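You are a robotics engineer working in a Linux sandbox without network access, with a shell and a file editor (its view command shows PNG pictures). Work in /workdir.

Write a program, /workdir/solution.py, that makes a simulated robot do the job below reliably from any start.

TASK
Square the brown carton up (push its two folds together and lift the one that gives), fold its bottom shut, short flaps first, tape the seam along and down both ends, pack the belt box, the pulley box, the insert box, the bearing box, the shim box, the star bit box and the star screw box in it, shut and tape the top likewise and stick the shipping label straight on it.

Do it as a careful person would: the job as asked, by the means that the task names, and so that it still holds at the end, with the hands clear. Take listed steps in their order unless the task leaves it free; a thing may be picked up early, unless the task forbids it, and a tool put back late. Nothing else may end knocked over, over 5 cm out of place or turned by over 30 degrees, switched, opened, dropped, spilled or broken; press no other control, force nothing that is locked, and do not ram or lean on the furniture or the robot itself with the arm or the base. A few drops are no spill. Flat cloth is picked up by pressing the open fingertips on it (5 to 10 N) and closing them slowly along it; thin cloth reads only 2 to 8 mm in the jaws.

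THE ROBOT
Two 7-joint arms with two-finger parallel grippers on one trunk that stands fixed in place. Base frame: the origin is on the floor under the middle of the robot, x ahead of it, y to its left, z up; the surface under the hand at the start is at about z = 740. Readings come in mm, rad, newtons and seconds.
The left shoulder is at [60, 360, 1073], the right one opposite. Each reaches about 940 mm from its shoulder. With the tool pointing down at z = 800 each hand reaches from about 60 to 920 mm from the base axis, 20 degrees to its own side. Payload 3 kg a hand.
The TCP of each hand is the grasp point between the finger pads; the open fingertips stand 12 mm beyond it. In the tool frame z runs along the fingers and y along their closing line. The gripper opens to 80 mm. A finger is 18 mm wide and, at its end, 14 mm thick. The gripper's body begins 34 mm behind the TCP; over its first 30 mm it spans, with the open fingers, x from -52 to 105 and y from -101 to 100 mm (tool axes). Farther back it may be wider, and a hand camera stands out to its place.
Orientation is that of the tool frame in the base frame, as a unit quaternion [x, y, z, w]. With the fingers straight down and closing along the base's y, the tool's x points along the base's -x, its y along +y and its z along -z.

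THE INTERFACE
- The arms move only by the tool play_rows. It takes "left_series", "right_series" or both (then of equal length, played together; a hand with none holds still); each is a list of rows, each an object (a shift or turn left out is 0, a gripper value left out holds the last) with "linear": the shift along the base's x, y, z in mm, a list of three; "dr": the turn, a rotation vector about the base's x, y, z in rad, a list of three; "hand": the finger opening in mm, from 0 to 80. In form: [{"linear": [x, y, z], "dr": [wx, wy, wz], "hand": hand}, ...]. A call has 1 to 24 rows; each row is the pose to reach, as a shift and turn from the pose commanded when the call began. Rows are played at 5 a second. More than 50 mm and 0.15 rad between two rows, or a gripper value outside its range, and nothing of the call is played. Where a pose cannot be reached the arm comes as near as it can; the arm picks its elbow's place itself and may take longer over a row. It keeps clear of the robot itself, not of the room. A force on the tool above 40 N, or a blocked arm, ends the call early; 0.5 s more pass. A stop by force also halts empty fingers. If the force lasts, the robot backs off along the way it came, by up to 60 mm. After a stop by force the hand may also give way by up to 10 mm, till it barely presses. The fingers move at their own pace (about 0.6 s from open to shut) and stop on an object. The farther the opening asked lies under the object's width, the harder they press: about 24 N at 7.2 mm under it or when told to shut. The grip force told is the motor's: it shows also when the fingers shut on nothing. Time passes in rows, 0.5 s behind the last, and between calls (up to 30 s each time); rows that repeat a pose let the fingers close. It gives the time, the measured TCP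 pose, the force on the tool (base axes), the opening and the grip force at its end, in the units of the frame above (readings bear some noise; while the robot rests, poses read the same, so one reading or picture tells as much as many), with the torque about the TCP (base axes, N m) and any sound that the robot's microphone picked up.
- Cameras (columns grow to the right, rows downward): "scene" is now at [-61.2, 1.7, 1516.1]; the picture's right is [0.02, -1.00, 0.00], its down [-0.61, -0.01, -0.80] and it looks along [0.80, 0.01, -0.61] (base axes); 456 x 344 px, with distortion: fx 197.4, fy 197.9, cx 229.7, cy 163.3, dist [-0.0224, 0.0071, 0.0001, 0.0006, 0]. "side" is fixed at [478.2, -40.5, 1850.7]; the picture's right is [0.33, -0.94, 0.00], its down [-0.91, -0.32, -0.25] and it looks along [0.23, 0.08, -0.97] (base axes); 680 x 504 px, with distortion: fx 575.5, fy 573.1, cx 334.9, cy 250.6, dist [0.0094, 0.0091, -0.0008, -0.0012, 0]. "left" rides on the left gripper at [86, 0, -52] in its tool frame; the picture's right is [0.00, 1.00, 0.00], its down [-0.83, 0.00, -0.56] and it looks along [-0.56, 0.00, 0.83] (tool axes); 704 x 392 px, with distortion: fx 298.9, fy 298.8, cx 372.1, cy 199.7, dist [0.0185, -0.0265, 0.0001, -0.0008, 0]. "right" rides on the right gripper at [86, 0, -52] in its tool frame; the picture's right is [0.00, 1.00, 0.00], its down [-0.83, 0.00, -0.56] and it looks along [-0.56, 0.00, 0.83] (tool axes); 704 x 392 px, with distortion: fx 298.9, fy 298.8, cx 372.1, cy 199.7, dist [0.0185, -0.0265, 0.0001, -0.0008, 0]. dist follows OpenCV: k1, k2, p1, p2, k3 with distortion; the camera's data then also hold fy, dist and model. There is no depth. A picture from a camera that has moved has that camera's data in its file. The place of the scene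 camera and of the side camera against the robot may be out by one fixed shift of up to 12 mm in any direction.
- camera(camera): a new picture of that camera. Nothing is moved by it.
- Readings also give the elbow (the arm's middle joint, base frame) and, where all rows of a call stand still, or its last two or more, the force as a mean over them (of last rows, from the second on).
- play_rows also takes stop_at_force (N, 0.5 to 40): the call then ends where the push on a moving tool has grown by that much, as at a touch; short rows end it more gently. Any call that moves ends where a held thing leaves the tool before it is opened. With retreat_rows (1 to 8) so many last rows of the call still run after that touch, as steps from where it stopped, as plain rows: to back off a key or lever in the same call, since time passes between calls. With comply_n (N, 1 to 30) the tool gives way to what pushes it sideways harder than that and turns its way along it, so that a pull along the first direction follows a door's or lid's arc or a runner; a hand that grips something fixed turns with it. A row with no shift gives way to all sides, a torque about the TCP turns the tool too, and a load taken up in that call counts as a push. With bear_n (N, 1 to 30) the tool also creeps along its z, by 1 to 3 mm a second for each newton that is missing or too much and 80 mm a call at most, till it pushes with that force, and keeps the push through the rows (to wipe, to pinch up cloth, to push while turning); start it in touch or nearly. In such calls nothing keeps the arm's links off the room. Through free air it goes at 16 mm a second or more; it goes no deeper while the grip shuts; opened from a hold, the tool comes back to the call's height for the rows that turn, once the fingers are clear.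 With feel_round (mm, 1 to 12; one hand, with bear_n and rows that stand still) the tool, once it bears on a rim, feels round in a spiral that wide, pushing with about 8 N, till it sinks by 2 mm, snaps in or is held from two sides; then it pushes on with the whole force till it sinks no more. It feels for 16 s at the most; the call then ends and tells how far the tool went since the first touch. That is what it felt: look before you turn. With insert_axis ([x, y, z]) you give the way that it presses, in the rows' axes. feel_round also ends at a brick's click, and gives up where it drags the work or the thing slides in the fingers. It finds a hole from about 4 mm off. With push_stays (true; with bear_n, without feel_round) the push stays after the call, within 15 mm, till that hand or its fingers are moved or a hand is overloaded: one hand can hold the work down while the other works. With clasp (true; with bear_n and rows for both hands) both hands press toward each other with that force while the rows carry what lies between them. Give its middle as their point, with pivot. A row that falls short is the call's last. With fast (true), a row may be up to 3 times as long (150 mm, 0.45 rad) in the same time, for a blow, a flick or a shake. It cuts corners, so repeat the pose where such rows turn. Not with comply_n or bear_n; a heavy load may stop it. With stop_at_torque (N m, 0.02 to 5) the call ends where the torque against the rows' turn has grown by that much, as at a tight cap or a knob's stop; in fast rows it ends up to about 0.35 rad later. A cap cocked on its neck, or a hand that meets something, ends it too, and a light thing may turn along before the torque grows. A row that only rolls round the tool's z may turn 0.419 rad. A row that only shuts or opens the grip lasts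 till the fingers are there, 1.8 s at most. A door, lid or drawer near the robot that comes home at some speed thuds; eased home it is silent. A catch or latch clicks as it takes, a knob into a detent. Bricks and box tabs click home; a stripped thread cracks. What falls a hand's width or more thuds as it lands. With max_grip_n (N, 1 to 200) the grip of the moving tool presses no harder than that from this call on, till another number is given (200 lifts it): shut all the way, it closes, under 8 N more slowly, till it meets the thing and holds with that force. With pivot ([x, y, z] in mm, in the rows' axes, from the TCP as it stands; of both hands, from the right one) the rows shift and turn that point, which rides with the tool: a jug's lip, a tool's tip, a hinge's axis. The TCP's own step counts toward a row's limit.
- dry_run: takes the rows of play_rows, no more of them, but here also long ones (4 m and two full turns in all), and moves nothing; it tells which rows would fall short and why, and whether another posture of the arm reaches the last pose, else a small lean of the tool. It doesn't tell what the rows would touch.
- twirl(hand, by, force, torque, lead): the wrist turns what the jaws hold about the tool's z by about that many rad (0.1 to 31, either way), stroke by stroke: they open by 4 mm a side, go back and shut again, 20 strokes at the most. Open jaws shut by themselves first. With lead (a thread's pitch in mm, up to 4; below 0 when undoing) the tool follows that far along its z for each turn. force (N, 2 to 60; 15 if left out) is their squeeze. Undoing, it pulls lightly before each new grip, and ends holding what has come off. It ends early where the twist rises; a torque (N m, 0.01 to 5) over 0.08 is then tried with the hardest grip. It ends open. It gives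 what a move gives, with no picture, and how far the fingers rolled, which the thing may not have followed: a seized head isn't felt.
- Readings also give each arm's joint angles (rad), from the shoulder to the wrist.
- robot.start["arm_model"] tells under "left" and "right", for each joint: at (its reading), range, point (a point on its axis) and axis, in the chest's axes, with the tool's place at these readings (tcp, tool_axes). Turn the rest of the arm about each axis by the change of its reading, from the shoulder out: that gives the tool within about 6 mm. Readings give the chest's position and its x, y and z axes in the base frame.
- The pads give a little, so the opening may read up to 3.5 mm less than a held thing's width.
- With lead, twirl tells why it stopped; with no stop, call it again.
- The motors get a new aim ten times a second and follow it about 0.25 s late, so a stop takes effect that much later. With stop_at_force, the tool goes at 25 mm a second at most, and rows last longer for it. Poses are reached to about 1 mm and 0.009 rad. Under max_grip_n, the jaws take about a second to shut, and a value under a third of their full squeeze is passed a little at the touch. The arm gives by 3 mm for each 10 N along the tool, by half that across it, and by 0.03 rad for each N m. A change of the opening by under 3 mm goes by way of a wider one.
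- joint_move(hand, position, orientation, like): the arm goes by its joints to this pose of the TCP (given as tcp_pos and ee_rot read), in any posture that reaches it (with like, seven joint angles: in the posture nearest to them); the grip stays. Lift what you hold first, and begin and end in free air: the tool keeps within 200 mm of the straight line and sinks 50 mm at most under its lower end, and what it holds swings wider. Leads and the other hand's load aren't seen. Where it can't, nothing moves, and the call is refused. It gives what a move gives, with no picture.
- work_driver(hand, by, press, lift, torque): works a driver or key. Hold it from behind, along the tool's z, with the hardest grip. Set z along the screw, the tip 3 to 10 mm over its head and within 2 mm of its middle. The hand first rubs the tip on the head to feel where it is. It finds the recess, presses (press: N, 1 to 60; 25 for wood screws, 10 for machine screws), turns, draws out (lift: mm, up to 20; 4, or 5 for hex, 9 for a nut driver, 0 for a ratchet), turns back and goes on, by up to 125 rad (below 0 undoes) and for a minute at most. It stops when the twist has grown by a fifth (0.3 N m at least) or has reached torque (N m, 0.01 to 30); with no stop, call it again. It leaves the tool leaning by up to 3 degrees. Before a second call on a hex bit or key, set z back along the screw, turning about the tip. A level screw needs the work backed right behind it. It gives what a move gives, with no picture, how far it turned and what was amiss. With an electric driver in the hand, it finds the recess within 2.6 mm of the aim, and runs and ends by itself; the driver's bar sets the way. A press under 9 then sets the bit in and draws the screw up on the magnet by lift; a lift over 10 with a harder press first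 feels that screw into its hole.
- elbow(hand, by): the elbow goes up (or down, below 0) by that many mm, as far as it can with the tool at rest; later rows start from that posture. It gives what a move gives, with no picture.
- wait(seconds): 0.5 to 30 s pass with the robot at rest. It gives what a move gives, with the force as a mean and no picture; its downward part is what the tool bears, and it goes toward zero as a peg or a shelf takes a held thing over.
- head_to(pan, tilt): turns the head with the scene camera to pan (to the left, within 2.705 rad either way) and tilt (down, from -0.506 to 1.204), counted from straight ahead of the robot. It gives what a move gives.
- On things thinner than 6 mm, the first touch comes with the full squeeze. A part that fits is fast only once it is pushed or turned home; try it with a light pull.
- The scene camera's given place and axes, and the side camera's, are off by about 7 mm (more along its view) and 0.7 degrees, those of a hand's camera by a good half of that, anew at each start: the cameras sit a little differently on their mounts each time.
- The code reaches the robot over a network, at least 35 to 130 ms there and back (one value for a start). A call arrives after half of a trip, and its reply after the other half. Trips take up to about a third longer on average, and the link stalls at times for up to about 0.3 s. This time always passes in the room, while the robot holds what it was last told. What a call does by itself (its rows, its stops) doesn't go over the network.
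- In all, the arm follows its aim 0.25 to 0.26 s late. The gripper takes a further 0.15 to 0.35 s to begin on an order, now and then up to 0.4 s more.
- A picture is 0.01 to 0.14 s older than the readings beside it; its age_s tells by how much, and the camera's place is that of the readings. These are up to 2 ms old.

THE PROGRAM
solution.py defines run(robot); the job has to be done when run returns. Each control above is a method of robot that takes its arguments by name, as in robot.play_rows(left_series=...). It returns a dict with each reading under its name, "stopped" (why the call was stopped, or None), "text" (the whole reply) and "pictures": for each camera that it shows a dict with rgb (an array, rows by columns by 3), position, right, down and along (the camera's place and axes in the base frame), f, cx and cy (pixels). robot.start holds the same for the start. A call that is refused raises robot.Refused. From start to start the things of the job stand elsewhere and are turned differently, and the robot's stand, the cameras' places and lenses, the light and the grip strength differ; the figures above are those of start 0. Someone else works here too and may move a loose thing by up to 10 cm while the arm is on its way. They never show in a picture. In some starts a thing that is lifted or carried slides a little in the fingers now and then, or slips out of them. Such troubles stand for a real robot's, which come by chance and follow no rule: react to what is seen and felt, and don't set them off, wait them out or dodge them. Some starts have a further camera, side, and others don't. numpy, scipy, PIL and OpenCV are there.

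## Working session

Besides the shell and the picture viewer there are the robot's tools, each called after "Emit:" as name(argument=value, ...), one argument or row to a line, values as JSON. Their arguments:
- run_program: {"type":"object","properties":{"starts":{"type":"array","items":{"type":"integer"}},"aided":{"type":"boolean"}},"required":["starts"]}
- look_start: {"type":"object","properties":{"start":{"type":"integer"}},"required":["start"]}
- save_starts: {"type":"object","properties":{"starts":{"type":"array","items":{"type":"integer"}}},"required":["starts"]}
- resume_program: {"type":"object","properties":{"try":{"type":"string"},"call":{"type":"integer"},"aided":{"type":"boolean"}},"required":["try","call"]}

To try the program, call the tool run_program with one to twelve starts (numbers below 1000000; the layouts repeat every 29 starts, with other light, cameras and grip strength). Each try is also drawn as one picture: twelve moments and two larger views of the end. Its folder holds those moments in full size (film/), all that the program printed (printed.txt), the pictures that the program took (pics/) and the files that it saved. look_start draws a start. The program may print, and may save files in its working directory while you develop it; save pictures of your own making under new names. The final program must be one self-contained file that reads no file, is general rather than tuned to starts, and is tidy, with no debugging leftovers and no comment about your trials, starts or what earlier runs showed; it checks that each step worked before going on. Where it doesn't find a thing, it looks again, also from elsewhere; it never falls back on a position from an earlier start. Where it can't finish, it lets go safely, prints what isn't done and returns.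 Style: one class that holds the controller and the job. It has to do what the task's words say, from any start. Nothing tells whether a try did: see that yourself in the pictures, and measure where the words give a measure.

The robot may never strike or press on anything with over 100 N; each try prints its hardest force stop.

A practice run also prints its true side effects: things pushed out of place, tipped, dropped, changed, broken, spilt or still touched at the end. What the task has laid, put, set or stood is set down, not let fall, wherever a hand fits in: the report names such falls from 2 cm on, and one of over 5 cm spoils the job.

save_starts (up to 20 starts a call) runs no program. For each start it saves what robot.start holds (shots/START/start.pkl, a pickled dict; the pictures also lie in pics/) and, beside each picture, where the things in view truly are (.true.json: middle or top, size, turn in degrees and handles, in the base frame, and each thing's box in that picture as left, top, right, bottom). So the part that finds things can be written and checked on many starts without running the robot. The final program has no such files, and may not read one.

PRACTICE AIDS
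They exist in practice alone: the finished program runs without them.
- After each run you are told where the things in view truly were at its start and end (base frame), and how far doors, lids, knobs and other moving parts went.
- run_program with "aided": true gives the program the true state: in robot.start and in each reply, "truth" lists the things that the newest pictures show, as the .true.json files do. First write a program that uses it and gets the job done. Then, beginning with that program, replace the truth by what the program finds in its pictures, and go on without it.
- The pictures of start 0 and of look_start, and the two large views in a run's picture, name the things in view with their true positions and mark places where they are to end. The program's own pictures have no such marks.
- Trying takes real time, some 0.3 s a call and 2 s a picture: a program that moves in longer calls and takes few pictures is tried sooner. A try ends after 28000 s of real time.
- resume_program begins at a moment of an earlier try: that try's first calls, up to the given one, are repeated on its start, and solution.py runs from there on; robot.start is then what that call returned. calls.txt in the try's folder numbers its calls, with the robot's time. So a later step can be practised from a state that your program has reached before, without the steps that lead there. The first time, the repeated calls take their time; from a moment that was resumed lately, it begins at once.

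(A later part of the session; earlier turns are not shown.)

Emit:
run_program(
  starts=[145,146,147,148,149,174,175,176,177,178,18,19],
)

```text
start 145: the program ran to its end; ended at 1084 s after 575 calls; force stops 0; side effects: none; picture: runs/114_start145/film.png
truly, at the start (base frame, mm): brown carton middle [679.0, 139.0, 742.0], turned -76.0 degrees; belt box middle [710.0, 320.0, 754.0], turned -92.0 degrees; brown carton inside top [635.0, 128.0, 823.0], turned -76.0 degrees; pulley box middle [809.0, 323.0, 755.0], turned -88.0 degrees; insert box middle [632.0, 320.0, 751.0], turned -75.0 degrees; bearing box middle [608.0, 424.0, 754.0], turned -93.0 degrees; shim box middle [876.0, 266.0, 750.0], turned -94.0 degrees; star bit box middle [792.0, 470.0, 750.0], turned -62.0 degrees; star screw box middle [713.0, 413.0, 751.0], turned -67.0 degrees; shipping label middle [810.0, -419.0, 815.0], turned -85.0 degrees; brown carton back wall middle [718.0, -16.0, 751.0], turned to 178.0 degrees (shut 90.0, open 0.0); brown carton back bottom flap middle [629.0, -38.0, 751.0], turned to 0.0 degrees (shut 90.0, open 0.0); brown carton back top flap middle [806.0, 7.0, 751.0], turned to 0.0 degrees (shut 90.0, open 0.0); brown carton front bottom flap middle [590.0, 117.0, 742.0], turned to 0.0 degrees (shut 90.0, open 0.0); brown carton left wall middle [671.0, 169.0, 748.0], turned to 2.0 degrees (shut 90.0, open 0.0); brown carton left bottom flap middle [586.0, 147.0, 748.0], turned to 0.0 degrees (shut 90.0, open 0.0)
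truly, at the end (base frame, mm): brown carton middle [647.0, -87.0, 793.0], turned 167.0 degrees; belt box middle [656.0, -40.0, 758.0], turned 77.0 degrees; brown carton inside top [666.0, -8.0, 748.0], turned 167.0 degrees; pulley box middle [674.0, 34.0, 758.0], turned -103.0 degrees; insert box middle [655.0, -42.0, 783.0], turned 76.0 degrees; bearing box middle [672.0, 33.0, 787.0], turned -103.0 degrees; shim box middle [655.0, -43.0, 803.0], turned 167.0 degrees; star bit box middle [672.0, 29.0, 811.0], turned -103.0 degrees; star screw box middle [655.0, -44.0, 824.0], turned 77.0 degrees; shipping label middle [612.0, -34.0, 845.0], turned -103.0 degrees; brown carton front top flap middle [656.0, -48.0, 843.0], turned to 90.0 degrees (shut 90.0, open 0.0); brown carton back top flap middle [672.0, 33.0, 843.0], turned to 89.8 degrees (shut 90.0, open 0.0); brown carton left top flap middle [733.0, -24.0, 839.0], turned to 89.7 degrees (shut 90.0, open 0.0); brown carton right top flap middle [595.0, 10.0, 839.0], turned to 89.7 degrees (shut 90.0, open 0.0); brown carton back wall middle [681.0, 73.0, 792.0], turned to 91.3 degrees (shut 90.0, open 0.0); brown carton right wall middle [555.0, 18.0, 792.0], turned to 88.7 degrees (shut 90.0, open 0.0)
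truly, parts that move: brown carton back wall turns from 90 (shut) to 0 (open) degrees: 178 at the start, 90.4 to 178 on the way, 91.3 at the end; brown carton back bottom flap turns from 90 (shut) to 0 (open) degrees: 0 at the start, -40.2 to 90.3 on the way, 89.9 at the end; brown carton back top flap turns from 90 (shut) to 0 (open) degrees: 0 at the start, -90.7 to 90.3 on the way, 89.8 at the end; brown carton front bottom flap turns from 90 (shut) to 0 (open) degrees: 0 at the start, -42.8 to 90.3 on the way, 89.9 at the end; brown carton left wall turns from 90 (shut) to 0 (open) degrees: 2 at the start, 2 to 135 on the way, 88.8 at the end; brown carton left bottom flap turns from 90 (shut) to 0 (open) degrees: 0 at the start, -6.4 to 95.9 on the way, 89.7 at the end; brown carton left top flap turns from 90 (shut) to 0 (open) degrees: 0 at the start, -39.1 to 95.4 on the way, 89.7 at the end; brown carton front top flap turns from 90 (shut) to 0 (open) degrees: 0 at the start, -90.4 to 90.3 on the way, 90 at the end
0@0 1@53 2@74 3@101 4@119 5@201 6@224 7@252 8@272 9@291 10@311 11@330 12@350 13@369 14@389 15@406 16@426 17@504 FAIL the label Refused('it found no way there; nothing moved') [('stick_label', 1437), ('take_label', 1388), ('swing', 304), ('f', 1516), ('call', 67)] #507
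again 17@509 The carton is packed, taped and labelled.
100@574

start 146: the program ran to its end; ended at 1076 s after 589 calls; force stops 0; side effects: none; picture: runs/114_start146/film.png
truly, at the start (base frame, mm): brown carton middle [668.0, 97.0, 742.0], turned -91.0 degrees; belt box middle [726.0, 313.0, 754.0], turned -77.0 degrees; brown carton inside top [623.0, 98.0, 823.0], turned -91.0 degrees; pulley box middle [816.0, 326.0, 755.0], turned -87.0 degrees; insert box middle [619.0, 280.0, 751.0], turned -105.0 degrees; bearing box middle [601.0, 445.0, 754.0], turned -100.0 degrees; shim box middle [912.0, 330.0, 750.0], turned -75.0 degrees; star bit box middle [831.0, 425.0, 750.0], turned -91.0 degrees; star screw box middle [720.0, 464.0, 751.0], turned -80.0 degrees; shipping label middle [852.0, -417.0, 815.0], turned -106.0 degrees; brown carton back bottom flap middle [575.0, -62.0, 751.0], turned to 0.0 degrees (shut 90.0, open 0.0); brown carton back wall middle [666.0, -63.0, 751.0], turned to 178.0 degrees (shut 90.0, open 0.0); brown carton front bottom flap middle [576.0, 98.0, 742.0], turned to 0.0 degrees (shut 90.0, open 0.0); brown carton left bottom flap middle [581.0, 128.0, 748.0], turned to 0.0 degrees (shut 90.0, open 0.0); brown carton back top flap middle [758.0, -63.0, 751.0], turned to 0.0 degrees (shut 90.0, open 0.0); brown carton left wall middle [668.0, 127.0, 748.0], turned to 2.0 degrees (shut 90.0, open 0.0)
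truly, at the end (base frame, mm): brown carton middle [642.0, -88.0, 792.0], turned 170.0 degrees; belt box middle [646.0, -36.0, 757.0], turned 80.0 degrees; brown carton inside top [657.0, -8.0, 748.0], turned 170.0 degrees; pulley box middle [662.0, 40.0, 760.0], turned -10.0 degrees; insert box middle [646.0, -43.0, 782.0], turned -11.0 degrees; bearing box middle [663.0, 37.0, 789.0], turned -100.0 degrees; shim box middle [645.0, -42.0, 803.0], turned 169.0 degrees; star bit box middle [661.0, 33.0, 813.0], turned -100.0 degrees; star screw box middle [645.0, -45.0, 824.0], turned 80.0 degrees; shipping label middle [852.0, -417.0, 815.0], turned -106.0 degrees; brown carton front top flap middle [648.0, -57.0, 869.0], turned to 51.2 degrees (shut 90.0, open 0.0); red tape gun middle [729.0, -298.0, 769.0], turned -106.0 degrees; brown carton back top flap middle [666.0, 42.0, 869.0], turned to 51.2 degrees (shut 90.0, open 0.0); brown carton back wall middle [671.0, 73.0, 792.0], turned to 90.1 degrees (shut 90.0, open 0.0); brown carton right top flap middle [587.0, 5.0, 841.0], turned to 87.2 degrees (shut 90.0, open 0.0); brown carton left top flap middle [727.0, -20.0, 841.0], turned to 87.2 degrees (shut 90.0, open 0.0)
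truly, parts that move: brown carton back bottom flap turns from 90 (shut) to 0 (open) degrees: 0 at the start, -42.8 to 90.3 on the way, 90 at the end; brown carton back wall turns from 90 (shut) to 0 (open) degrees: 178 at the start, 89.3 to 178 on the way, 90.1 at the end; brown carton front bottom flap turns from 90 (shut) to 0 (open) degrees: 0 at the start, -41.9 to 90.3 on the way, 90 at the end; brown carton left bottom flap turns from 90 (shut) to 0 (open) degrees: 0 at the start, -6.8 to 96.3 on the way, 89.7 at the end; brown carton back top flap turns from 90 (shut) to 0 (open) degrees: 0 at the start, -87.7 to 90.3 on the way, 51.2 at the end; brown carton left wall turns from 90 (shut) to 0 (open) degrees: 2 at the start, 2 to 135 on the way, 89.9 at the end; brown carton left top flap turns from 90 (shut) to 0 (open) degrees: 0 at the start, -36.9 to 95.5 on the way, 87.2 at the end; brown carton front top flap turns from 90 (shut) to 0 (open) degrees: 0 at the start, -89.2 to 90.3 on the way, 51.2 at the end
 measured one']
FAIL the top's tape RuntimeError('stopped in row 9 (right hand): the held thing left the tool; the commanded pose is now the measured one') [('seal', 1174), ('tape_seam', 1129), ('start_tape', 1107), ('go', 289), ('move', 260)] #459
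again 16@464    gun v71 [788.3 -16.9 768.8 262.1  -1.1  -1.9] 0 #478
   gun v74 [ 737.2 -200.7  773.3  253.5    0.4    2.1] 0 #498
  gun FAIL the fingers did not pass round the gun's handle [('restore_gun', 1007), ('move_fallen_gun', 1025), ('dangle_gun', 1037)] #501
FAIL the top's tape RuntimeError("the fingers did not pass round the gun's handle") [('seal', 1172), ('restore_gun', 1603), ('restore_gun', 1007), ('move_fallen_gun', 1025), ('dangle_gun', 1037)] #501
again 16@505    gun v79 [ 737.7 -203.5  774.7  253.5    0.9    1.8] 0 #519
  gun FAIL the fingers did not pass round the gun's handle [('restore_gun', 1007), ('move_fallen_gun', 1025), ('dangle_gun', 1037)] #522
FAIL the top's tape RuntimeError("the fingers did not pass round the gun's handle") [('seal', 1172), ('restore_gun', 1603), ('restore_gun', 1007), ('move_fallen_gun', 1025), ('dangle_gun', 1037)] #522
again 16@526    gun v84 [ 737.4 -204.6  773.9  253.5    0.5    2.3] 0 #540
  gun FAIL the fingers did not pass round the gun's handle [('restore_gun', 1007), ('move_fallen_gun', 1025), ('dangle_gun', 1037)] #543
FAIL the top's tape RuntimeError("the fingers did not pass round the gun's handle") [('seal', 1172), ('restore_gun', 1603), ('restore_gun', 1007), ('move_fallen_gun', 1025), ('dangle_gun', 1037)] #543
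again 16@547    gun v89 [ 737.5 -204.7  772.7  253.4   -0.1    1.7] 0 #561
  gun FAIL the fingers did not pass round the gun's handle [('restore_gun', 1007), ('move_fallen_gun', 1025), ('dangle_gun', 1037)] #564
FAIL the top's tape RuntimeError("the fingers did not pass round the gun's handle") [('seal', 1172), ('restore_gun', 1603), ('restore_gun', 1007), ('move_fallen_gun', 1025), ('dangle_gun', 1037)] #564
again 16@568    gun v94 [ 737.2 -204.8  773.3  253.5    0.3    1.7] 0 #582
  gun FAIL the fingers did not pass round the gun's handle [('restore_gun', 1007), ('move_fallen_gun', 1025), ('dangle_gun', 1037)] #585
FAIL the top's tape RuntimeError("the fingers did not pass round the gun's handle") [('seal', 1172), ('restore_gun', 1603), ('restore_gun', 1007), ('move_fallen_gun', 1025), ('dangle_gun', 1037)] #585
Stopped: the fingers did not pass round the gun's handle. Not done: the top's tape, putting the tape gun back, the label.
100@589

start 147: the program ran to its end; ended at 1241 s after 651 calls; force stops 0; side effects: none; picture: runs/114_start147/film.png
truly, at the start (base frame, mm): brown carton middle [670.0, 127.0, 742.0], turned -70.0 degrees; belt box middle [698.0, 315.0, 754.0], turned -72.0 degrees; brown carton inside top [628.0, 112.0, 823.0], turned -70.0 degrees; pulley box middle [810.0, 304.0, 755.0], turned -91.0 degrees; insert box middle [621.0, 295.0, 751.0], turned -93.0 degrees; bearing box middle [638.0, 415.0, 754.0], turned -118.0 degrees; shim box middle [900.0, 284.0, 750.0], turned -105.0 degrees; star bit box middle [835.0, 425.0, 750.0], turned -76.0 degrees; star screw box middle [724.0, 465.0, 751.0], turned -68.0 degrees; shipping label middle [885.0, -400.0, 815.0], turned -92.0 degrees; brown carton back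 bottom flap middle [639.0, -55.0, 751.0], turned to 0.0 degrees (shut 90.0, open 0.0); brown carton front bottom flap middle [584.0, 96.0, 742.0], turned to 0.0 degrees (shut 90.0, open 0.0); brown carton left bottom flap middle [577.0, 125.0, 748.0], turned to 0.0 degrees (shut 90.0, open 0.0); brown carton left wall middle [660.0, 155.0, 748.0], turned to 2.0 degrees (shut 90.0, open 0.0); brown carton back wall middle [725.0, -23.0, 751.0], turned to 178.0 degrees (shut 90.0, open 0.0); brown carton left top flap middle [742.0, 185.0, 748.0], turned to 0.0 degrees (shut 90.0, open 0.0)
truly, at the end (base frame, mm): brown carton middle [655.0, -90.0, 792.0], turned 170.0 degrees; belt box middle [665.0, -41.0, 757.0], turned 80.0 degrees; brown carton inside top [670.0, -10.0, 748.0], turned 170.0 degrees; pulley box middle [678.0, 35.0, 758.0], turned -10.0 degrees; insert box middle [663.0, -44.0, 782.0], turned 170.0 degrees; shim box middle [664.0, -44.0, 803.0], turned 170.0 degrees; star bit box middle [676.0, 28.0, 811.0], turned -100.0 degrees; star screw box middle [664.0, -45.0, 824.0], turned 80.0 degrees; shipping label middle [619.0, -40.0, 845.0], turned -100.0 degrees; brown carton front top flap middle [662.0, -50.0, 843.0], turned to 90.0 degrees (shut 90.0, open 0.0); brown carton back top flap middle [677.0, 31.0, 843.0], turned to 89.8 degrees (shut 90.0, open 0.0); brown carton left top flap middle [740.0, -23.0, 839.0], turned to 89.7 degrees (shut 90.0, open 0.0); brown carton right top flap middle [600.0, 3.0, 839.0], turned to 89.7 degrees (shut 90.0, open 0.0); brown carton back wall middle [684.0, 71.0, 792.0], turned to 90.3 degrees (shut 90.0, open 0.0); red tape gun middle [744.0, -241.0, 769.0], turned 2.0 degrees; brown carton left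 wall middle [780.0, -30.0, 792.0], turned to 89.7 degrees (shut 90.0, open 0.0)
truly, parts that move: brown carton back bottom flap turns from 90 (shut) to 0 (open) degrees: 0 at the start, -43.1 to 90.3 on the way, 90 at the end; brown carton front bottom flap turns from 90 (shut) to 0 (open) degrees: 0 at the start, -41.5 to 90.3 on the way, 90 at the end; brown carton left bottom flap turns from 90 (shut) to 0 (open) degrees: 0 at the start, -6.2 to 95.4 on the way, 89.7 at the end; brown carton left wall turns from 90 (shut) to 0 (open) degrees: 2 at the start, 2 to 135 on the way, 89.7 at the end; brown carton back wall turns from 90 (shut) to 0 (open) degrees: 178 at the start, 90.2 to 178 on the way, 90.3 at the end; brown carton left top flap turns from 90 (shut) to 0 (open) degrees: 0 at the start, -36.5 to 96 on the way, 89.7 at the end; brown carton front top flap turns from 90 (shut) to 0 (open) degrees: 0 at the start, -89.3 to 90.3 on the way, 90 at the end; brown carton right bottom flap turns from 90 (shut) to 0 (open) degrees: -0 at the start, -5.8 to 95.1 on the way, 89.7 at the end
0@0 1@53 2@74 3@101 4@119 5@200 6@223 7@251 8@271 9@290   #305 pack:1350 ['heard: thud', 'stopped in row 6 (left hand): the held thing left the tool; the commanded pose is now the measured one']
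FAIL packing the insert box RuntimeError('stopped in row 6 (left hand): the held thing left the tool; the commanded pose is now the measured one') [('<lambda>', 1479), ('pack', 1350), ('go', 289), ('move', 260)] #305
again 9@310    box v50 (62, 42, 22) [704.6 227.8  77.6   1. ] 0 #325
  #341 pack:1355 ['heard: thud', 'stopped in row 8 (left hand): the held thing left the tool; the commanded pose is now the measured one']
FAIL packing the insert box RuntimeError('stopped in row 8 (left hand): the held thing left the tool; the commanded pose is now the measured one') [('<lambda>', 1479), ('pack', 1355), ('go', 289), ('move', 260)] #341
again 9@346    box v57 (62, 42, 22) [697.5 168.5  80.5   1. ] 0 #361
   box v60 (62, 42, 22) [709.9 249.6  80.9   1. ] 0 #377
10@396 11@415 12@438 13@457 14@477 15@494 16@514 17@593 The carton is packed, taped and labelled.
100@651

start 148: the program ran to its end; ended at 1180 s after 658 calls; force stops 0; side effects: none; picture: runs/114_start148/film.png
truly, at the start (base frame, mm): brown carton middle [653.0, 141.0, 742.0], turned -78.0 degrees; belt box middle [735.0, 332.0, 754.0], turned -92.0 degrees; brown carton inside top [610.0, 132.0, 823.0], turned -78.0 degrees; pulley box middle [810.0, 327.0, 755.0], turned -100.0 degrees; insert box middle [637.0, 314.0, 751.0], turned -99.0 degrees; bearing box middle [648.0, 459.0, 754.0], turned -97.0 degrees; shim box middle [885.0, 427.0, 750.0], turned -105.0 degrees; star bit box middle [804.0, 414.0, 750.0], turned -122.0 degrees; star screw box middle [737.0, 419.0, 751.0], turned -96.0 degrees; shipping label middle [757.0, -399.0, 815.0], turned -118.0 degrees; brown carton back bottom flap middle [596.0, -34.0, 751.0], turned to 0.0 degrees (shut 90.0, open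 0.0); brown carton back wall middle [686.0, -15.0, 751.0], turned to 178.0 degrees (shut 90.0, open 0.0); brown carton back top flap middle [775.0, 3.0, 751.0], turned to 0.0 degrees (shut 90.0, open 0.0); brown carton front bottom flap middle [564.0, 123.0, 742.0], turned to 0.0 degrees (shut 90.0, open 0.0); brown carton left bottom flap middle [561.0, 153.0, 748.0], turned to 0.0 degrees (shut 90.0, open 0.0); brown carton left wall middle [647.0, 171.0, 748.0], turned to 2.0 degrees (shut 90.0, open 0.0)
truly, at the end (base frame, mm): brown carton middle [648.0, -94.0, 792.0], turned 168.0 degrees; belt box middle [655.0, -43.0, 757.0], turned 77.0 degrees; brown carton inside top [665.0, -14.0, 748.0], turned 168.0 degrees; pulley box middle [670.0, 31.0, 758.0], turned -102.0 degrees; insert box middle [656.0, -47.0, 782.0], turned 78.0 degrees; bearing box middle [670.0, 30.0, 787.0], turned -102.0 degrees; shim box middle [655.0, -50.0, 803.0], turned 77.0 degrees; star bit box middle [670.0, 22.0, 811.0], turned 76.0 degrees; star screw box middle [654.0, -50.0, 824.0], turned 78.0 degrees; shipping label middle [618.0, -45.0, 845.0], turned -102.0 degrees; brown carton front top flap middle [656.0, -54.0, 843.0], turned to 90.0 degrees (shut 90.0, open 0.0); brown carton back top flap middle [673.0, 26.0, 843.0], turned to 89.8 degrees (shut 90.0, open 0.0); brown carton right top flap middle [595.0, 1.0, 839.0], turned to 89.7 degrees (shut 90.0, open 0.0); brown carton left top flap middle [734.0, -29.0, 839.0], turned to 89.7 degrees (shut 90.0, open 0.0); brown carton back wall middle [681.0, 66.0, 792.0], turned to 90.3 degrees (shut 90.0, open 0.0); red tape gun middle [709.0, -242.0, 769.0], turned 2.0 degrees
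truly, parts that move: brown carton back bottom flap turns from 90 (shut) to 0 (open) degrees: 0 at the start, -43.4 to 90.3 on the way, 89.9 at the end; brown carton back wall turns from 90 (shut) to 0 (open) degrees: 178 at the start, 89 to 178 on the way, 90.3 at the end; brown carton back top flap turns from 90 (shut) to 0 (open) degrees: 0 at the start, -88.4 to 90.3 on the way, 89.8 at the end; brown carton front bottom flap turns from 90 (shut) to 0 (open) degrees: 0 at the start, -43.6 to 90.3 on the way, 90 at the end; brown carton left bottom flap turns from 90 (shut) to 0 (open) degrees: 0 at the start, -7.8 to 96.2 on the way, 89.7 at the end; brown carton left wall turns from 90 (shut) to 0 (open) degrees: 2 at the start, 2 to 135 on the way, 89.7 at the end; brown carton left top flap turns from 90 (shut) to 0 (open) degrees: 0 at the start, -36.1 to 94.6 on the way, 89.7 at the end; brown carton front top flap turns from 90 (shut) to 0 (open) degrees: 0 at the start, -88.7 to 90.3 on the way, 90 at the end
0@0 1@53 2@74 3@101 4@119 5@212 6@235 7@263 8@283 9@302 10@322 11@341   #356 pack:1350 ['stopped in row 19 (left hand): the held thing left the tool; the commanded pose is now the measured one']
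FAIL packing the shim box RuntimeError('stopped in row 19 (left hand): the held thing left the tool; the commanded pose is now the measured one') [('<lambda>', 1479), ('pack', 1350), ('go', 289), ('move', 260)] #356
again 11@360    box v54 (58, 38, 20) [667.1 286.6 167.9   1. ] 0 #375
12@405   #419 pack:1350 ['stopped in row 7 (left hand): the held thing left the tool; the commanded pose is now the measured one']
FAIL packing the star bit box RuntimeError('stopped in row 7 (left hand): the held thing left the tool; the commanded pose is now the measured one') [('<lambda>', 1479), ('pack', 1350), ('go', 289), ('move', 260)] #419
again 12@424    box v66 (70, 28, 20) [799.3 405.  247.1   1. ] 0 #439
13@458 14@478 15@495 16@515 17@598 The carton is packed, taped and labelled.
100@658

start 149: the program ran to its end; ended at 1071 s after 560 calls; force stops 0; side effects: none; picture: runs/114_start149/film.png
truly, at the start (base frame, mm): brown carton middle [711.0, 90.0, 742.0], turned -84.0 degrees; belt box middle [681.0, 300.0, 754.0], turned -77.0 degrees; brown carton inside top [667.0, 86.0, 823.0], turned -84.0 degrees; pulley box middle [803.0, 265.0, 755.0], turned -97.0 degrees; insert box middle [587.0, 284.0, 751.0], turned -77.0 degrees; bearing box middle [647.0, 447.0, 754.0], turned -102.0 degrees; shim box middle [878.0, 337.0, 750.0], turned -116.0 degrees; star bit box middle [851.0, 443.0, 750.0], turned -126.0 degrees; star screw box middle [714.0, 464.0, 751.0], turned -103.0 degrees; shipping label middle [724.0, -432.0, 815.0], turned -100.0 degrees; brown carton back bottom flap middle [636.0, -78.0, 751.0], turned to 0.0 degrees (shut 90.0, open 0.0); brown carton front bottom flap middle [620.0, 81.0, 742.0], turned to 0.0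 degrees (shut 90.0, open 0.0); brown carton left bottom flap middle [621.0, 111.0, 748.0], turned to 0.0 degrees (shut 90.0, open 0.0); brown carton back wall middle [727.0, -69.0, 751.0], turned to 178.0 degrees (shut 90.0, open 0.0); brown carton left wall middle [708.0, 120.0, 748.0], turned to 2.0 degrees (shut 90.0, open 0.0); brown carton back top flap middle [818.0, -60.0, 751.0], turned to 0.0 degrees (shut 90.0, open 0.0)
truly, at the end (base frame, mm): brown carton middle [652.0, -93.0, 792.0], turned 169.0 degrees; belt box middle [658.0, -42.0, 757.0], turned 79.0 degrees; brown carton inside top [668.0, -13.0, 748.0], turned 169.0 degrees; pulley box middle [673.0, 29.0, 758.0], turned -11.0 degrees; insert box middle [658.0, -47.0, 782.0], turned 79.0 degrees; bearing box middle [672.0, 27.0, 787.0], turned -101.0 degrees; shim box middle [660.0, -50.0, 803.0], turned 80.0 degrees; star bit box middle [671.0, 24.0, 811.0], turned -101.0 degrees; star screw box middle [658.0, -47.0, 824.0], turned 79.0 degrees; shipping label middle [616.0, -41.0, 845.0], turned -101.0 degrees; brown carton front top flap middle [660.0, -53.0, 843.0], turned to 90.0 degrees (shut 90.0, open 0.0); brown carton back top flap middle [672.0, 28.0, 843.0], turned to 89.8 degrees (shut 90.0, open 0.0); brown carton right top flap middle [596.0, 2.0, 839.0], turned to 89.7 degrees (shut 90.0, open 0.0); brown carton left top flap middle [735.0, -27.0, 839.0], turned to 89.7 degrees (shut 90.0, open 0.0); brown carton back wall middle [679.0, 68.0, 792.0], turned to 91.6 degrees (shut 90.0, open 0.0); brown carton right wall middle [556.0, 9.0, 792.0], turned to 88.4 degrees (shut 90.0, open 0.0)
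truly, parts that move: brown carton back bottom flap turns from 90 (shut) to 0 (open) degrees: 0 at the start, -43.7 to 90.3 on the way, 90 at the end; brown carton front bottom flap turns from 90 (shut) to 0 (open) degrees: 0 at the start, -41.5 to 90.3 on the way, 90 at the end; brown carton left bottom flap turns from 90 (shut) to 0 (open) degrees: 0 at the start, -6.2 to 95.4 on the way, 89.7 at the end; brown carton back wall turns from 90 (shut) to 0 (open) degrees: 178 at the start, 89.9 to 178 on the way, 91.6 at the end; brown carton left wall turns from 90 (shut) to 0 (open) degrees: 2 at the start, 2 to 135 on the way, 88.4 at the end; brown carton back top flap turns from 90 (shut) to 0 (open) degrees: 0 at the start, -87.8 to 90.3 on the way, 89.8 at the end; brown carton left top flap turns from 90 (shut) to 0 (open) degrees: 0 at the start, -37.1 to 95.6 on the way, 89.7 at the end; brown carton right wall turns from 90 (shut) to 0 (open) degrees: 2 at the start, 2 to 135 on the way, 88.4 at the end
0@0 1@53 2@74 3@101 4@119 5@199 6@222 7@250 8@270 9@289 10@309 11@328 12@348 13@367 14@387 15@404 16@424 17@502 The carton is packed, taped and labelled.
100@560

start 174: the program ran to its end; ended at 1176 s after 635 calls; force stops 0; side effects: none; picture: runs/114_start174/film.png
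truly, at the start (base frame, mm): brown carton middle [679.0, 139.0, 742.0], turned -76.0 degrees; belt box middle [710.0, 320.0, 754.0], turned -92.0 degrees; brown carton inside top [635.0, 128.0, 823.0], turned -76.0 degrees; pulley box middle [809.0, 323.0, 755.0], turned -88.0 degrees; insert box middle [632.0, 320.0, 751.0], turned -75.0 degrees; bearing box middle [608.0, 424.0, 754.0], turned -93.0 degrees; shim box middle [876.0, 266.0, 750.0], turned -94.0 degrees; star bit box middle [792.0, 470.0, 750.0], turned -62.0 degrees; star screw box middle [713.0, 413.0, 751.0], turned -67.0 degrees; shipping label middle [810.0, -419.0, 815.0], turned -85.0 degrees; brown carton back bottom flap middle [629.0, -38.0, 751.0], turned to 0.0 degrees (shut 90.0, open 0.0); brown carton front bottom flap middle [590.0, 117.0, 742.0], turned to 0.0 degrees (shut 90.0, open 0.0); brown carton left bottom flap middle [586.0, 147.0, 748.0], turned to 0.0 degrees (shut 90.0, open 0.0); brown carton back wall middle [718.0, -16.0, 751.0], turned to 178.0 degrees (shut 90.0, open 0.0); brown carton left wall middle [671.0, 169.0, 748.0], turned to 2.0 degrees (shut 90.0, open 0.0); red tape gun middle [744.0, -241.0, 769.0], turned 2.0 degrees
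truly, at the end (base frame, mm): brown carton middle [649.0, -94.0, 792.0], turned 168.0 degrees; belt box middle [655.0, -46.0, 757.0], turned 78.0 degrees; brown carton inside top [666.0, -14.0, 748.0], turned 168.0 degrees; pulley box middle [673.0, 31.0, 758.0], turned -102.0 degrees; insert box middle [657.0, -47.0, 782.0], turned 78.0 degrees; bearing box middle [672.0, 25.0, 787.0], turned -102.0 degrees; shim box middle [657.0, -53.0, 803.0], turned 168.0 degrees; star bit box middle [670.0, 22.0, 811.0], turned -101.0 degrees; star screw box middle [657.0, -50.0, 824.0], turned 78.0 degrees; shipping label middle [616.0, -43.0, 845.0], turned -102.0 degrees; brown carton front top flap middle [657.0, -54.0, 843.0], turned to 90.0 degrees (shut 90.0, open 0.0); brown carton back top flap middle [673.0, 27.0, 843.0], turned to 89.8 degrees (shut 90.0, open 0.0); brown carton right top flap middle [596.0, 1.0, 839.0], turned to 89.7 degrees (shut 90.0, open 0.0); brown carton left top flap middle [735.0, -28.0, 839.0], turned to 89.7 degrees (shut 90.0, open 0.0); brown carton back wall middle [681.0, 67.0, 792.0], turned to 90.4 degrees (shut 90.0, open 0.0); brown carton right wall middle [556.0, 9.0, 792.0], turned to 89.6 degrees (shut 90.0, open 0.0)
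truly, parts that move: brown carton back bottom flap turns from 90 (shut) to 0 (open) degrees: 0 at the start, -42.2 to 90.3 on the way, 90 at the end; brown carton front bottom flap turns from 90 (shut) to 0 (open) degrees: 0 at the start, -42.5 to 90.3 on the way, 90 at the end; brown carton left bottom flap turns from 90 (shut) to 0 (open) degrees: 0 at the start, -6.5 to 94.5 on the way, 89.7 at the end; brown carton back wall turns from 90 (shut) to 0 (open) degrees: 178 at the start, 90 to 178 on the way, 90.4 at the end; brown carton left wall turns from 90 (shut) to 0 (open) degrees: 2 at the start, 2 to 135 on the way, 89.6 at the end; brown carton left top flap turns from 90 (shut) to 0 (open) degrees: 0 at the start, -36 to 96.2 on the way, 89.7 at the end; brown carton front top flap turns from 90 (shut) to 0 (open) degrees: 0 at the start, -88.9 to 90.3 on the way, 90 at the end; brown carton right bottom flap turns from 90 (shut) to 0 (open) degrees: -0 at the start, -6.3 to 95.2 on the way, 89.7 at the end
0@0 1@53 2@74 3@101 4@119 5@201 6@225 7@253 8@273 9@292   #307 pack:1350 ['heard: thud']
  #308 pack:1355 ['stopped in row 4 (left hand): the held thing left the tool; the commanded pose is now the measured one']
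FAIL packing the insert box RuntimeError('stopped in row 4 (left hand): the held thing left the tool; the commanded pose is now the measured one') [('<lambda>', 1479), ('pack', 1355), ('go', 289), ('move', 260)] #308
again 9@313    box v50 (62, 42, 22) [715.9 215.6  77.    1. ] 0 #328
  #343 pack:1350 ['heard: thud', 'stopped in row 3 (left hand): the held thing left the tool; the commanded pose is now the measured one']
FAIL packing the insert box RuntimeError('stopped in row 3 (left hand): the held thing left the tool; the commanded pose is now the measured one') [('<lambda>', 1479), ('pack', 1350), ('go', 289), ('move', 260)] #343
again 9@348    box v57 (62, 42, 22) [709.  226.8  77.2   1. ] 0 #363
10@383 11@402 12@422 13@441 14@461 15@478 16@498 17@579 The carton is packed, taped and labelled.
100@635

start 175: the program ran to its end; ended at 1084 s after 565 calls; force stops 0; side effects: none; picture: runs/114_start175/film.png
truly, at the start (base frame, mm): brown carton middle [668.0, 97.0, 742.0], turned -91.0 degrees; belt box middle [726.0, 313.0, 754.0], turned -77.0 degrees; brown carton inside top [623.0, 98.0, 823.0], turned -91.0 degrees; pulley box middle [816.0, 326.0, 755.0], turned -87.0 degrees; insert box middle [619.0, 280.0, 751.0], turned -105.0 degrees; bearing box middle [601.0, 445.0, 754.0], turned -100.0 degrees; shim box middle [912.0, 330.0, 750.0], turned -75.0 degrees; star bit box middle [831.0, 425.0, 750.0], turned -91.0 degrees; star screw box middle [720.0, 464.0, 751.0], turned -80.0 degrees; shipping label middle [852.0, -417.0, 815.0], turned -106.0 degrees; brown carton back bottom flap middle [575.0, -62.0, 751.0], turned to 0.0 degrees (shut 90.0, open 0.0); brown carton front bottom flap middle [576.0, 98.0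, 742.0], turned to 0.0 degrees (shut 90.0, open 0.0); brown carton back wall middle [666.0, -63.0, 751.0], turned to 178.0 degrees (shut 90.0, open 0.0); brown carton left bottom flap middle [581.0, 128.0, 748.0], turned to 0.0 degrees (shut 90.0, open 0.0); brown carton left wall middle [668.0, 127.0, 748.0], turned to 2.0 degrees (shut 90.0, open 0.0); brown carton back top flap middle [758.0, -63.0, 751.0], turned to 0.0 degrees (shut 90.0, open 0.0)
truly, at the end (base frame, mm): brown carton middle [645.0, -86.0, 792.0], turned 169.0 degrees; belt box middle [646.0, -36.0, 757.0], turned 78.0 degrees; brown carton inside top [661.0, -6.0, 748.0], turned 169.0 degrees; pulley box middle [664.0, 37.0, 758.0], turned -101.0 degrees; insert box middle [648.0, -41.0, 782.0], turned -12.0 degrees; bearing box middle [665.0, 36.0, 787.0], turned -102.0 degrees; shim box middle [647.0, -44.0, 803.0], turned 168.0 degrees; star bit box middle [663.0, 33.0, 811.0], turned -102.0 degrees; star screw box middle [648.0, -39.0, 824.0], turned 78.0 degrees; shipping label middle [612.0, -36.0, 845.0], turned -102.0 degrees; brown carton back top flap middle [666.0, 35.0, 843.0], turned to 89.8 degrees (shut 90.0, open 0.0); brown carton front top flap middle [653.0, -46.0, 843.0], turned to 90.0 degrees (shut 90.0, open 0.0); brown carton right top flap middle [590.0, 9.0, 839.0], turned to 89.7 degrees (shut 90.0, open 0.0); brown carton back wall middle [674.0, 75.0, 792.0], turned to 91.4 degrees (shut 90.0, open 0.0); brown carton left top flap middle [729.0, -21.0, 839.0], turned to 89.7 degrees (shut 90.0, open 0.0); brown carton right wall middle [550.0, 16.0, 792.0], turned to 88.6 degrees (shut 90.0, open 0.0)
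truly, parts that move: brown carton back bottom flap turns from 90 (shut) to 0 (open) degrees: 0 at the start, -42.5 to 90.3 on the way, 90 at the end; brown carton front bottom flap turns from 90 (shut) to 0 (open) degrees: 0 at the start, -42.8 to 90.3 on the way, 90 at the end; brown carton back wall turns from 90 (shut) to 0 (open) degrees: 178 at the start, 90.7 to 178 on the way, 91.4 at the end; brown carton left bottom flap turns from 90 (shut) to 0 (open) degrees: 0 at the start, -6.4 to 95.7 on the way, 89.7 at the end; brown carton left wall turns from 90 (shut) to 0 (open) degrees: 2 at the start, 2 to 135 on the way, 88.7 at the end; brown carton back top flap turns from 90 (shut) to 0 (open) degrees: 0 at the start, -90.3 to 90.3 on the way, 89.8 at the end; brown carton left top flap turns from 90 (shut) to 0 (open) degrees: 0 at the start, -37.6 to 95.2 on the way, 89.7 at the end; brown carton front top flap turns from 90 (shut) to 0 (open) degrees: 0 at the start, -89 to 90.3 on the way, 90 at the end
0@0 1@53 2@74 3@101 4@119 5@198 6@221 7@249 8@269 9@288 10@308 11@327 12@350 13@369 14@389 15@406 16@426 17@507 The carton is packed, taped and labelled.
100@565

start 176: the program ran to its end; ended at 1235 s after 651 calls; force stops 0; side effects: none; picture: runs/114_start176/film.png
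truly, at the start (base frame, mm): brown carton middle [670.0, 127.0, 742.0], turned -70.0 degrees; belt box middle [698.0, 315.0, 754.0], turned -72.0 degrees; brown carton inside top [628.0, 112.0, 823.0], turned -70.0 degrees; pulley box middle [810.0, 304.0, 755.0], turned -91.0 degrees; insert box middle [621.0, 295.0, 751.0], turned -93.0 degrees; bearing box middle [638.0, 415.0, 754.0], turned -118.0 degrees; shim box middle [900.0, 284.0, 750.0], turned -105.0 degrees; star bit box middle [835.0, 425.0, 750.0], turned -76.0 degrees; star screw box middle [724.0, 465.0, 751.0], turned -68.0 degrees; shipping label middle [885.0, -400.0, 815.0], turned -92.0 degrees; brown carton back bottom flap middle [639.0, -55.0, 751.0], turned to 0.0 degrees (shut 90.0, open 0.0); brown carton front bottom flap middle [584.0, 96.0, 742.0], turned to 0.0 degrees (shut 90.0, open 0.0); brown carton left bottom flap middle [577.0, 125.0, 748.0], turned to 0.0 degrees (shut 90.0, open 0.0); brown carton back wall middle [725.0, -23.0, 751.0], turned to 178.0 degrees (shut 90.0, open 0.0); brown carton left wall middle [660.0, 155.0, 748.0], turned to 2.0 degrees (shut 90.0, open 0.0); brown carton left top flap middle [742.0, 185.0, 748.0], turned to 0.0 degrees (shut 90.0, open 0.0)
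truly, at the end (base frame, mm): brown carton middle [654.0, -86.0, 792.0], turned 169.0 degrees; belt box middle [659.0, -34.0, 757.0], turned 79.0 degrees; brown carton inside top [670.0, -6.0, 748.0], turned 169.0 degrees; pulley box middle [675.0, 38.0, 758.0], turned -11.0 degrees; insert box middle [661.0, -42.0, 782.0], turned 79.0 degrees; bearing box middle [676.0, 35.0, 787.0], turned -102.0 degrees; shim box middle [662.0, -40.0, 803.0], turned 168.0 degrees; star bit box middle [675.0, 31.0, 811.0], turned -101.0 degrees; star screw box middle [660.0, -40.0, 824.0], turned 79.0 degrees; shipping label middle [619.0, -34.0, 845.0], turned -101.0 degrees; brown carton front top flap middle [662.0, -46.0, 843.0], turned to 90.0 degrees (shut 90.0, open 0.0); brown carton back top flap middle [676.0, 35.0, 843.0], turned to 89.8 degrees (shut 90.0, open 0.0); brown carton right top flap middle [599.0, 9.0, 839.0], turned to 89.7 degrees (shut 90.0, open 0.0); brown carton left top flap middle [738.0, -20.0, 839.0], turned to 89.7 degrees (shut 90.0, open 0.0); brown carton back wall middle [684.0, 75.0, 792.0], turned to 90.9 degrees (shut 90.0, open 0.0); brown carton right wall middle [559.0, 16.0, 792.0], turned to 89.1 degrees (shut 90.0, open 0.0)
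truly, parts that move: brown carton back bottom flap turns from 90 (shut) to 0 (open) degrees: 0 at the start, -43 to 90.3 on the way, 90 at the end; brown carton front bottom flap turns from 90 (shut) to 0 (open) degrees: 0 at the start, -43.2 to 90.3 on the way, 90 at the end; brown carton left bottom flap turns from 90 (shut) to 0 (open) degrees: 0 at the start, -6.8 to 95.7 on the way, 89.7 at the end; brown carton back wall turns from 90 (shut) to 0 (open) degrees: 178 at the start, 45 to 178 on the way, 90.9 at the end; brown carton left wall turns from 90 (shut) to 0 (open) degrees: 2 at the start, 2 to 135 on the way, 89.1 at the end; brown carton left top flap turns from 90 (shut) to 0 (open) degrees: 0 at the start, -37.5 to 94.9 on the way, 89.7 at the end; brown carton front top flap turns from 90 (shut) to 0 (open) degrees: 0 at the start, -89.4 to 90.3 on the way, 90 at the end; brown carton right bottom flap turns from 90 (shut) to 0 (open) degrees: -0 at the start, -6.8 to 95.6 on the way, 89.7 at the end
0@0 1@53 2@74 3@101 4@119   #131 take_gun:973 ['stopped in row 11 (right hand): the held thing left the tool; the commanded pose is now the measured one']
FAIL the bottom's tape RuntimeError('stopped in row 11 (right hand): the held thing left the tool; the commanded pose is now the measured one') [('seal', 1173), ('take_gun', 973), ('go', 289), ('move', 260)] #131
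again 4@136    gun v29 [ 634.  -280.6  769.5   10.6   -1.     1.5] 0 #150
5@236 6@260 7@288 8@308 9@327   #343 pack:1355 ['heard: thud', 'stopped in row 7 (left hand): the held thing left the tool; the commanded pose is now the measured one']
FAIL packing the insert box RuntimeError('stopped in row 7 (left hand): the held thing left the tool; the commanded pose is now the measured one') [('<lambda>', 1479), ('pack', 1355), ('go', 289), ('move', 260)] #343
again 9@348    box v59 (62, 42, 22) [702.4 151.5  78.1   1. ] 0 #363
   box v62 (62, 42, 22) [715.4 196.   78.5   1. ] 0 #379
10@399 11@418 12@441 13@460 14@480 15@497 16@517 17@595 The carton is packed, taped and labelled.
100@651

start 177: the program ran to its end; ended at 1156 s after 635 calls; force stops 0; side effects: none; picture: runs/114_start177/film.png
truly, at the start (base frame, mm): brown carton middle [653.0, 141.0, 742.0], turned -78.0 degrees; belt box middle [735.0, 332.0, 754.0], turned -92.0 degrees; brown carton inside top [610.0, 132.0, 823.0], turned -78.0 degrees; pulley box middle [810.0, 327.0, 755.0], turned -100.0 degrees; insert box middle [637.0, 314.0, 751.0], turned -99.0 degrees; bearing box middle [648.0, 459.0, 754.0], turned -97.0 degrees; shim box middle [885.0, 427.0, 750.0], turned -105.0 degrees; star bit box middle [804.0, 414.0, 750.0], turned -122.0 degrees; star screw box middle [737.0, 419.0, 751.0], turned -96.0 degrees; shipping label middle [757.0, -399.0, 815.0], turned -118.0 degrees; brown carton back bottom flap middle [596.0, -34.0, 751.0], turned to 0.0 degrees (shut 90.0, open 0.0); brown carton back wall middle [686.0, -15.0, 751.0], turned to 178.0 degrees (shut 90.0, open 0.0); brown carton back top flap middle [775.0, 3.0, 751.0], turned to 0.0 degrees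 (shut 90.0, open 0.0); brown carton front bottom flap middle [564.0, 123.0, 742.0], turned to 0.0 degrees (shut 90.0, open 0.0); brown carton left bottom flap middle [561.0, 153.0, 748.0], turned to 0.0 degrees (shut 90.0, open 0.0); brown carton left wall middle [647.0, 171.0, 748.0], turned to 2.0 degrees (shut 90.0, open 0.0)
truly, at the end (base frame, mm): brown carton middle [653.0, -94.0, 792.0], turned 168.0 degrees; belt box middle [660.0, -46.0, 757.0], turned 79.0 degrees; pulley box middle [675.0, 28.0, 758.0], turned -102.0 degrees; insert box middle [659.0, -52.0, 782.0], turned 78.0 degrees; bearing box middle [676.0, 25.0, 787.0], turned 168.0 degrees; shim box middle [662.0, -52.0, 803.0], turned 79.0 degrees; star bit box middle [675.0, 22.0, 811.0], turned -101.0 degrees; star screw box middle [659.0, -52.0, 824.0], turned -102.0 degrees; shipping label middle [618.0, -43.0, 845.0], turned -102.0 degrees; brown carton back top flap middle [674.0, 27.0, 843.0], turned to 89.8 degrees (shut 90.0, open 0.0); brown carton front top flap middle [661.0, -54.0, 843.0], turned to 90.0 degrees (shut 90.0, open 0.0); brown carton right top flap middle [598.0, 2.0, 839.0], turned to 89.7 degrees (shut 90.0, open 0.0); brown carton back wall middle [683.0, 67.0, 792.0], turned to 91.1 degrees (shut 90.0, open 0.0); brown carton left top flap middle [737.0, -28.0, 839.0], turned to 89.7 degrees (shut 90.0, open 0.0); red tape gun middle [711.0, -241.0, 769.0], turned 2.0 degrees; brown carton right wall middle [558.0, 9.0, 792.0], turned to 88.9 degrees (shut 90.0, open 0.0)
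truly, parts that move: brown carton back bottom flap turns from 90 (shut) to 0 (open) degrees: 0 at the start, -43.8 to 90.3 on the way, 89.9 at the end; brown carton back wall turns from 90 (shut) to 0 (open) degrees: 178 at the start, 45 to 178 on the way, 91.1 at the end; brown carton back top flap turns from 90 (shut) to 0 (open) degrees: 0 at the start, -87.5 to 90.3 on the way, 89.8 at the end; brown carton front bottom flap turns from 90 (shut) to 0 (open) degrees: 0 at the start, -43.4 to 90.3 on the way, 90 at the end; brown carton left bottom flap turns from 90 (shut) to 0 (open) degrees: 0 at the start, -7.7 to 96.3 on the way, 89.7 at the end; brown carton left wall turns from 90 (shut) to 0 (open) degrees: 2 at the start, 2 to 135 on the way, 88.9 at the end; brown carton left top flap turns from 90 (shut) to 0 (open) degrees: 0 at the start, -35 to 94.8 on the way, 89.7 at the end; brown carton front top flap turns from 90 (shut) to 0 (open) degrees: 0 at the start, -89.7 to 90.3 on the way, 90 at the end
0@0 1@53 2@74 3@101 4@119 5@212 6@235 7@263 8@284 9@303 10@323 FAIL packing the bearing box RuntimeError('the bearing box is not in the fingers') [('<lambda>', 1479), ('pack', 1346), ('take_box', 1324)] #336
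again 10@341 11@365 12@385 13@404   #418 pack:1350 ['stopped in row 8 (left hand): the held thing left the tool; the commanded pose is now the measured one']
FAIL packing the star screw box RuntimeError('stopped in row 8 (left hand): the held thing left the tool; the commanded pose is now the measured one') [('<lambda>', 1479), ('pack', 1350), ('go', 289), ('move', 260)] #418
again 13@423    box v62 (52, 34, 22) [738.3 408.   76.8   1. ] 0 #438
14@458 15@475 16@495 17@575 The carton is packed, taped and labelled.
100@635

start 178: the program ran to its end; ended at 1233 s after 646 calls; force stops 0; side effects: none; picture: runs/114_start178/film.png
truly, at the start (base frame, mm): brown carton middle [711.0, 90.0, 742.0], turned -84.0 degrees; belt box middle [681.0, 300.0, 754.0], turned -77.0 degrees; brown carton inside top [667.0, 86.0, 823.0], turned -84.0 degrees; pulley box middle [803.0, 265.0, 755.0], turned -97.0 degrees; insert box middle [587.0, 284.0, 751.0], turned -77.0 degrees; bearing box middle [647.0, 447.0, 754.0], turned -102.0 degrees; shim box middle [878.0, 337.0, 750.0], turned -116.0 degrees; star bit box middle [851.0, 443.0, 750.0], turned -126.0 degrees; star screw box middle [714.0, 464.0, 751.0], turned -103.0 degrees; shipping label middle [724.0, -432.0, 815.0], turned -100.0 degrees; brown carton back bottom flap middle [636.0, -78.0, 751.0], turned to 0.0 degrees (shut 90.0, open 0.0); brown carton right bottom flap middle [643.0, -108.0, 745.0], turned to -0.0 degrees (shut 90.0, open 0.0); brown carton front bottom flap middle [620.0, 81.0, 742.0], turned to 0.0 degrees (shut 90.0, open 0.0); brown carton left bottom flap middle [621.0, 111.0, 748.0], turned to 0.0 degrees (shut 90.0, open 0.0); brown carton back wall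 middle [727.0, -69.0, 751.0], turned to 178.0 degrees (shut 90.0, open 0.0); brown carton left wall middle [708.0, 120.0, 748.0], turned to 2.0 degrees (shut 90.0, open 0.0)
truly, at the end (base frame, mm): brown carton middle [651.0, -88.0, 792.0], turned 169.0 degrees; belt box middle [657.0, -36.0, 757.0], turned 79.0 degrees; brown carton inside top [667.0, -8.0, 748.0], turned 169.0 degrees; pulley box middle [673.0, 31.0, 758.0], turned -11.0 degrees; insert box middle [657.0, -44.0, 782.0], turned 168.0 degrees; bearing box middle [673.0, 31.0, 787.0], turned -101.0 degrees; shim box middle [660.0, -45.0, 803.0], turned 80.0 degrees; star bit box middle [672.0, 26.0, 811.0], turned -101.0 degrees; star screw box middle [657.0, -43.0, 824.0], turned 79.0 degrees; shipping label middle [616.0, -38.0, 845.0], turned -101.0 degrees; brown carton back top flap middle [672.0, 34.0, 843.0], turned to 89.8 degrees (shut 90.0, open 0.0); brown carton front top flap middle [659.0, -48.0, 843.0], turned to 90.0 degrees (shut 90.0, open 0.0); brown carton right top flap middle [596.0, 8.0, 839.0], turned to 89.7 degrees (shut 90.0, open 0.0); brown carton left top flap middle [735.0, -22.0, 839.0], turned to 89.7 degrees (shut 90.0, open 0.0); brown carton back wall middle [680.0, 73.0, 792.0], turned to 91.4 degrees (shut 90.0, open 0.0); brown carton right wall middle [556.0, 15.0, 792.0], turned to 88.6 degrees (shut 90.0, open 0.0)
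truly, parts that move: brown carton back bottom flap turns from 90 (shut) to 0 (open) degrees: 0 at the start, -42.4 to 90.3 on the way, 90 at the end; brown carton right bottom flap turns from 90 (shut) to 0 (open) degrees: -0 at the start, -5.5 to 95.1 on the way, 89.7 at the end; brown carton front bottom flap turns from 90 (shut) to 0 (open) degrees: 0 at the start, -42.4 to 90.3 on the way, 90 at the end; brown carton left bottom flap turns from 90 (shut) to 0 (open) degrees: 0 at the start, -6.8 to 95.1 on the way, 89.7 at the end; brown carton back wall turns from 90 (shut) to 0 (open) degrees: 178 at the start, 45 to 178 on the way, 91.4 at the end; brown carton left wall turns from 90 (shut) to 0 (open) degrees: 2 at the start, 2 to 135 on the way, 88.6 at the end; brown carton left top flap turns from 90 (shut) to 0 (open) degrees: 0 at the start, -35.7 to 96.3 on the way, 89.7 at the end; brown carton right wall turns from 90 (shut) to 0 (open) degrees: 2 at the start, 2 to 135 on the way, 88.6 at the end
0@0 1@53 2@74 3@101 4@119 5@199 6@222 7@250 8@270   #284 pack:1350 ['stopped in row 12 (left hand): the held thing left the tool; the commanded pose is now the measured one']
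FAIL packing the pulley box RuntimeError('stopped in row 12 (left hand): the held thing left the tool; the commanded pose is now the measured one') [('<lambda>', 1479), ('pack', 1350), ('go', 289), ('move', 260)] #284
again 8@289    box v48 (54, 54, 30) [793.7 276.1 191.5   1. ] 0 #304
9@322 10@342 11@361 12@384 13@403   #419 pack:1355 ['heard: thud', 'stopped in row 7 (left hand): the held thing left the tool; the commanded pose is now the measured one']
FAIL packing the star screw box RuntimeError('stopped in row 7 (left hand): the held thing left the tool; the commanded pose is now the measured one') [('<lambda>', 1479), ('pack', 1355), ('go', 289), ('move', 260)] #419
again 13@424    box v66 (52, 34, 22) [712.5 178.8  79.5   1. ] 0 #439
   box v69 (52, 34, 22) [712.3 201.9  79.7   1. ] 0 #455
14@475 15@492 16@512 17@590 The carton is packed, taped and labelled.
100@646

start 18: the program ran to its end; ended at 1040 s after 565 calls; force stops 0; side effects: none; picture: runs/114_start18/film.png
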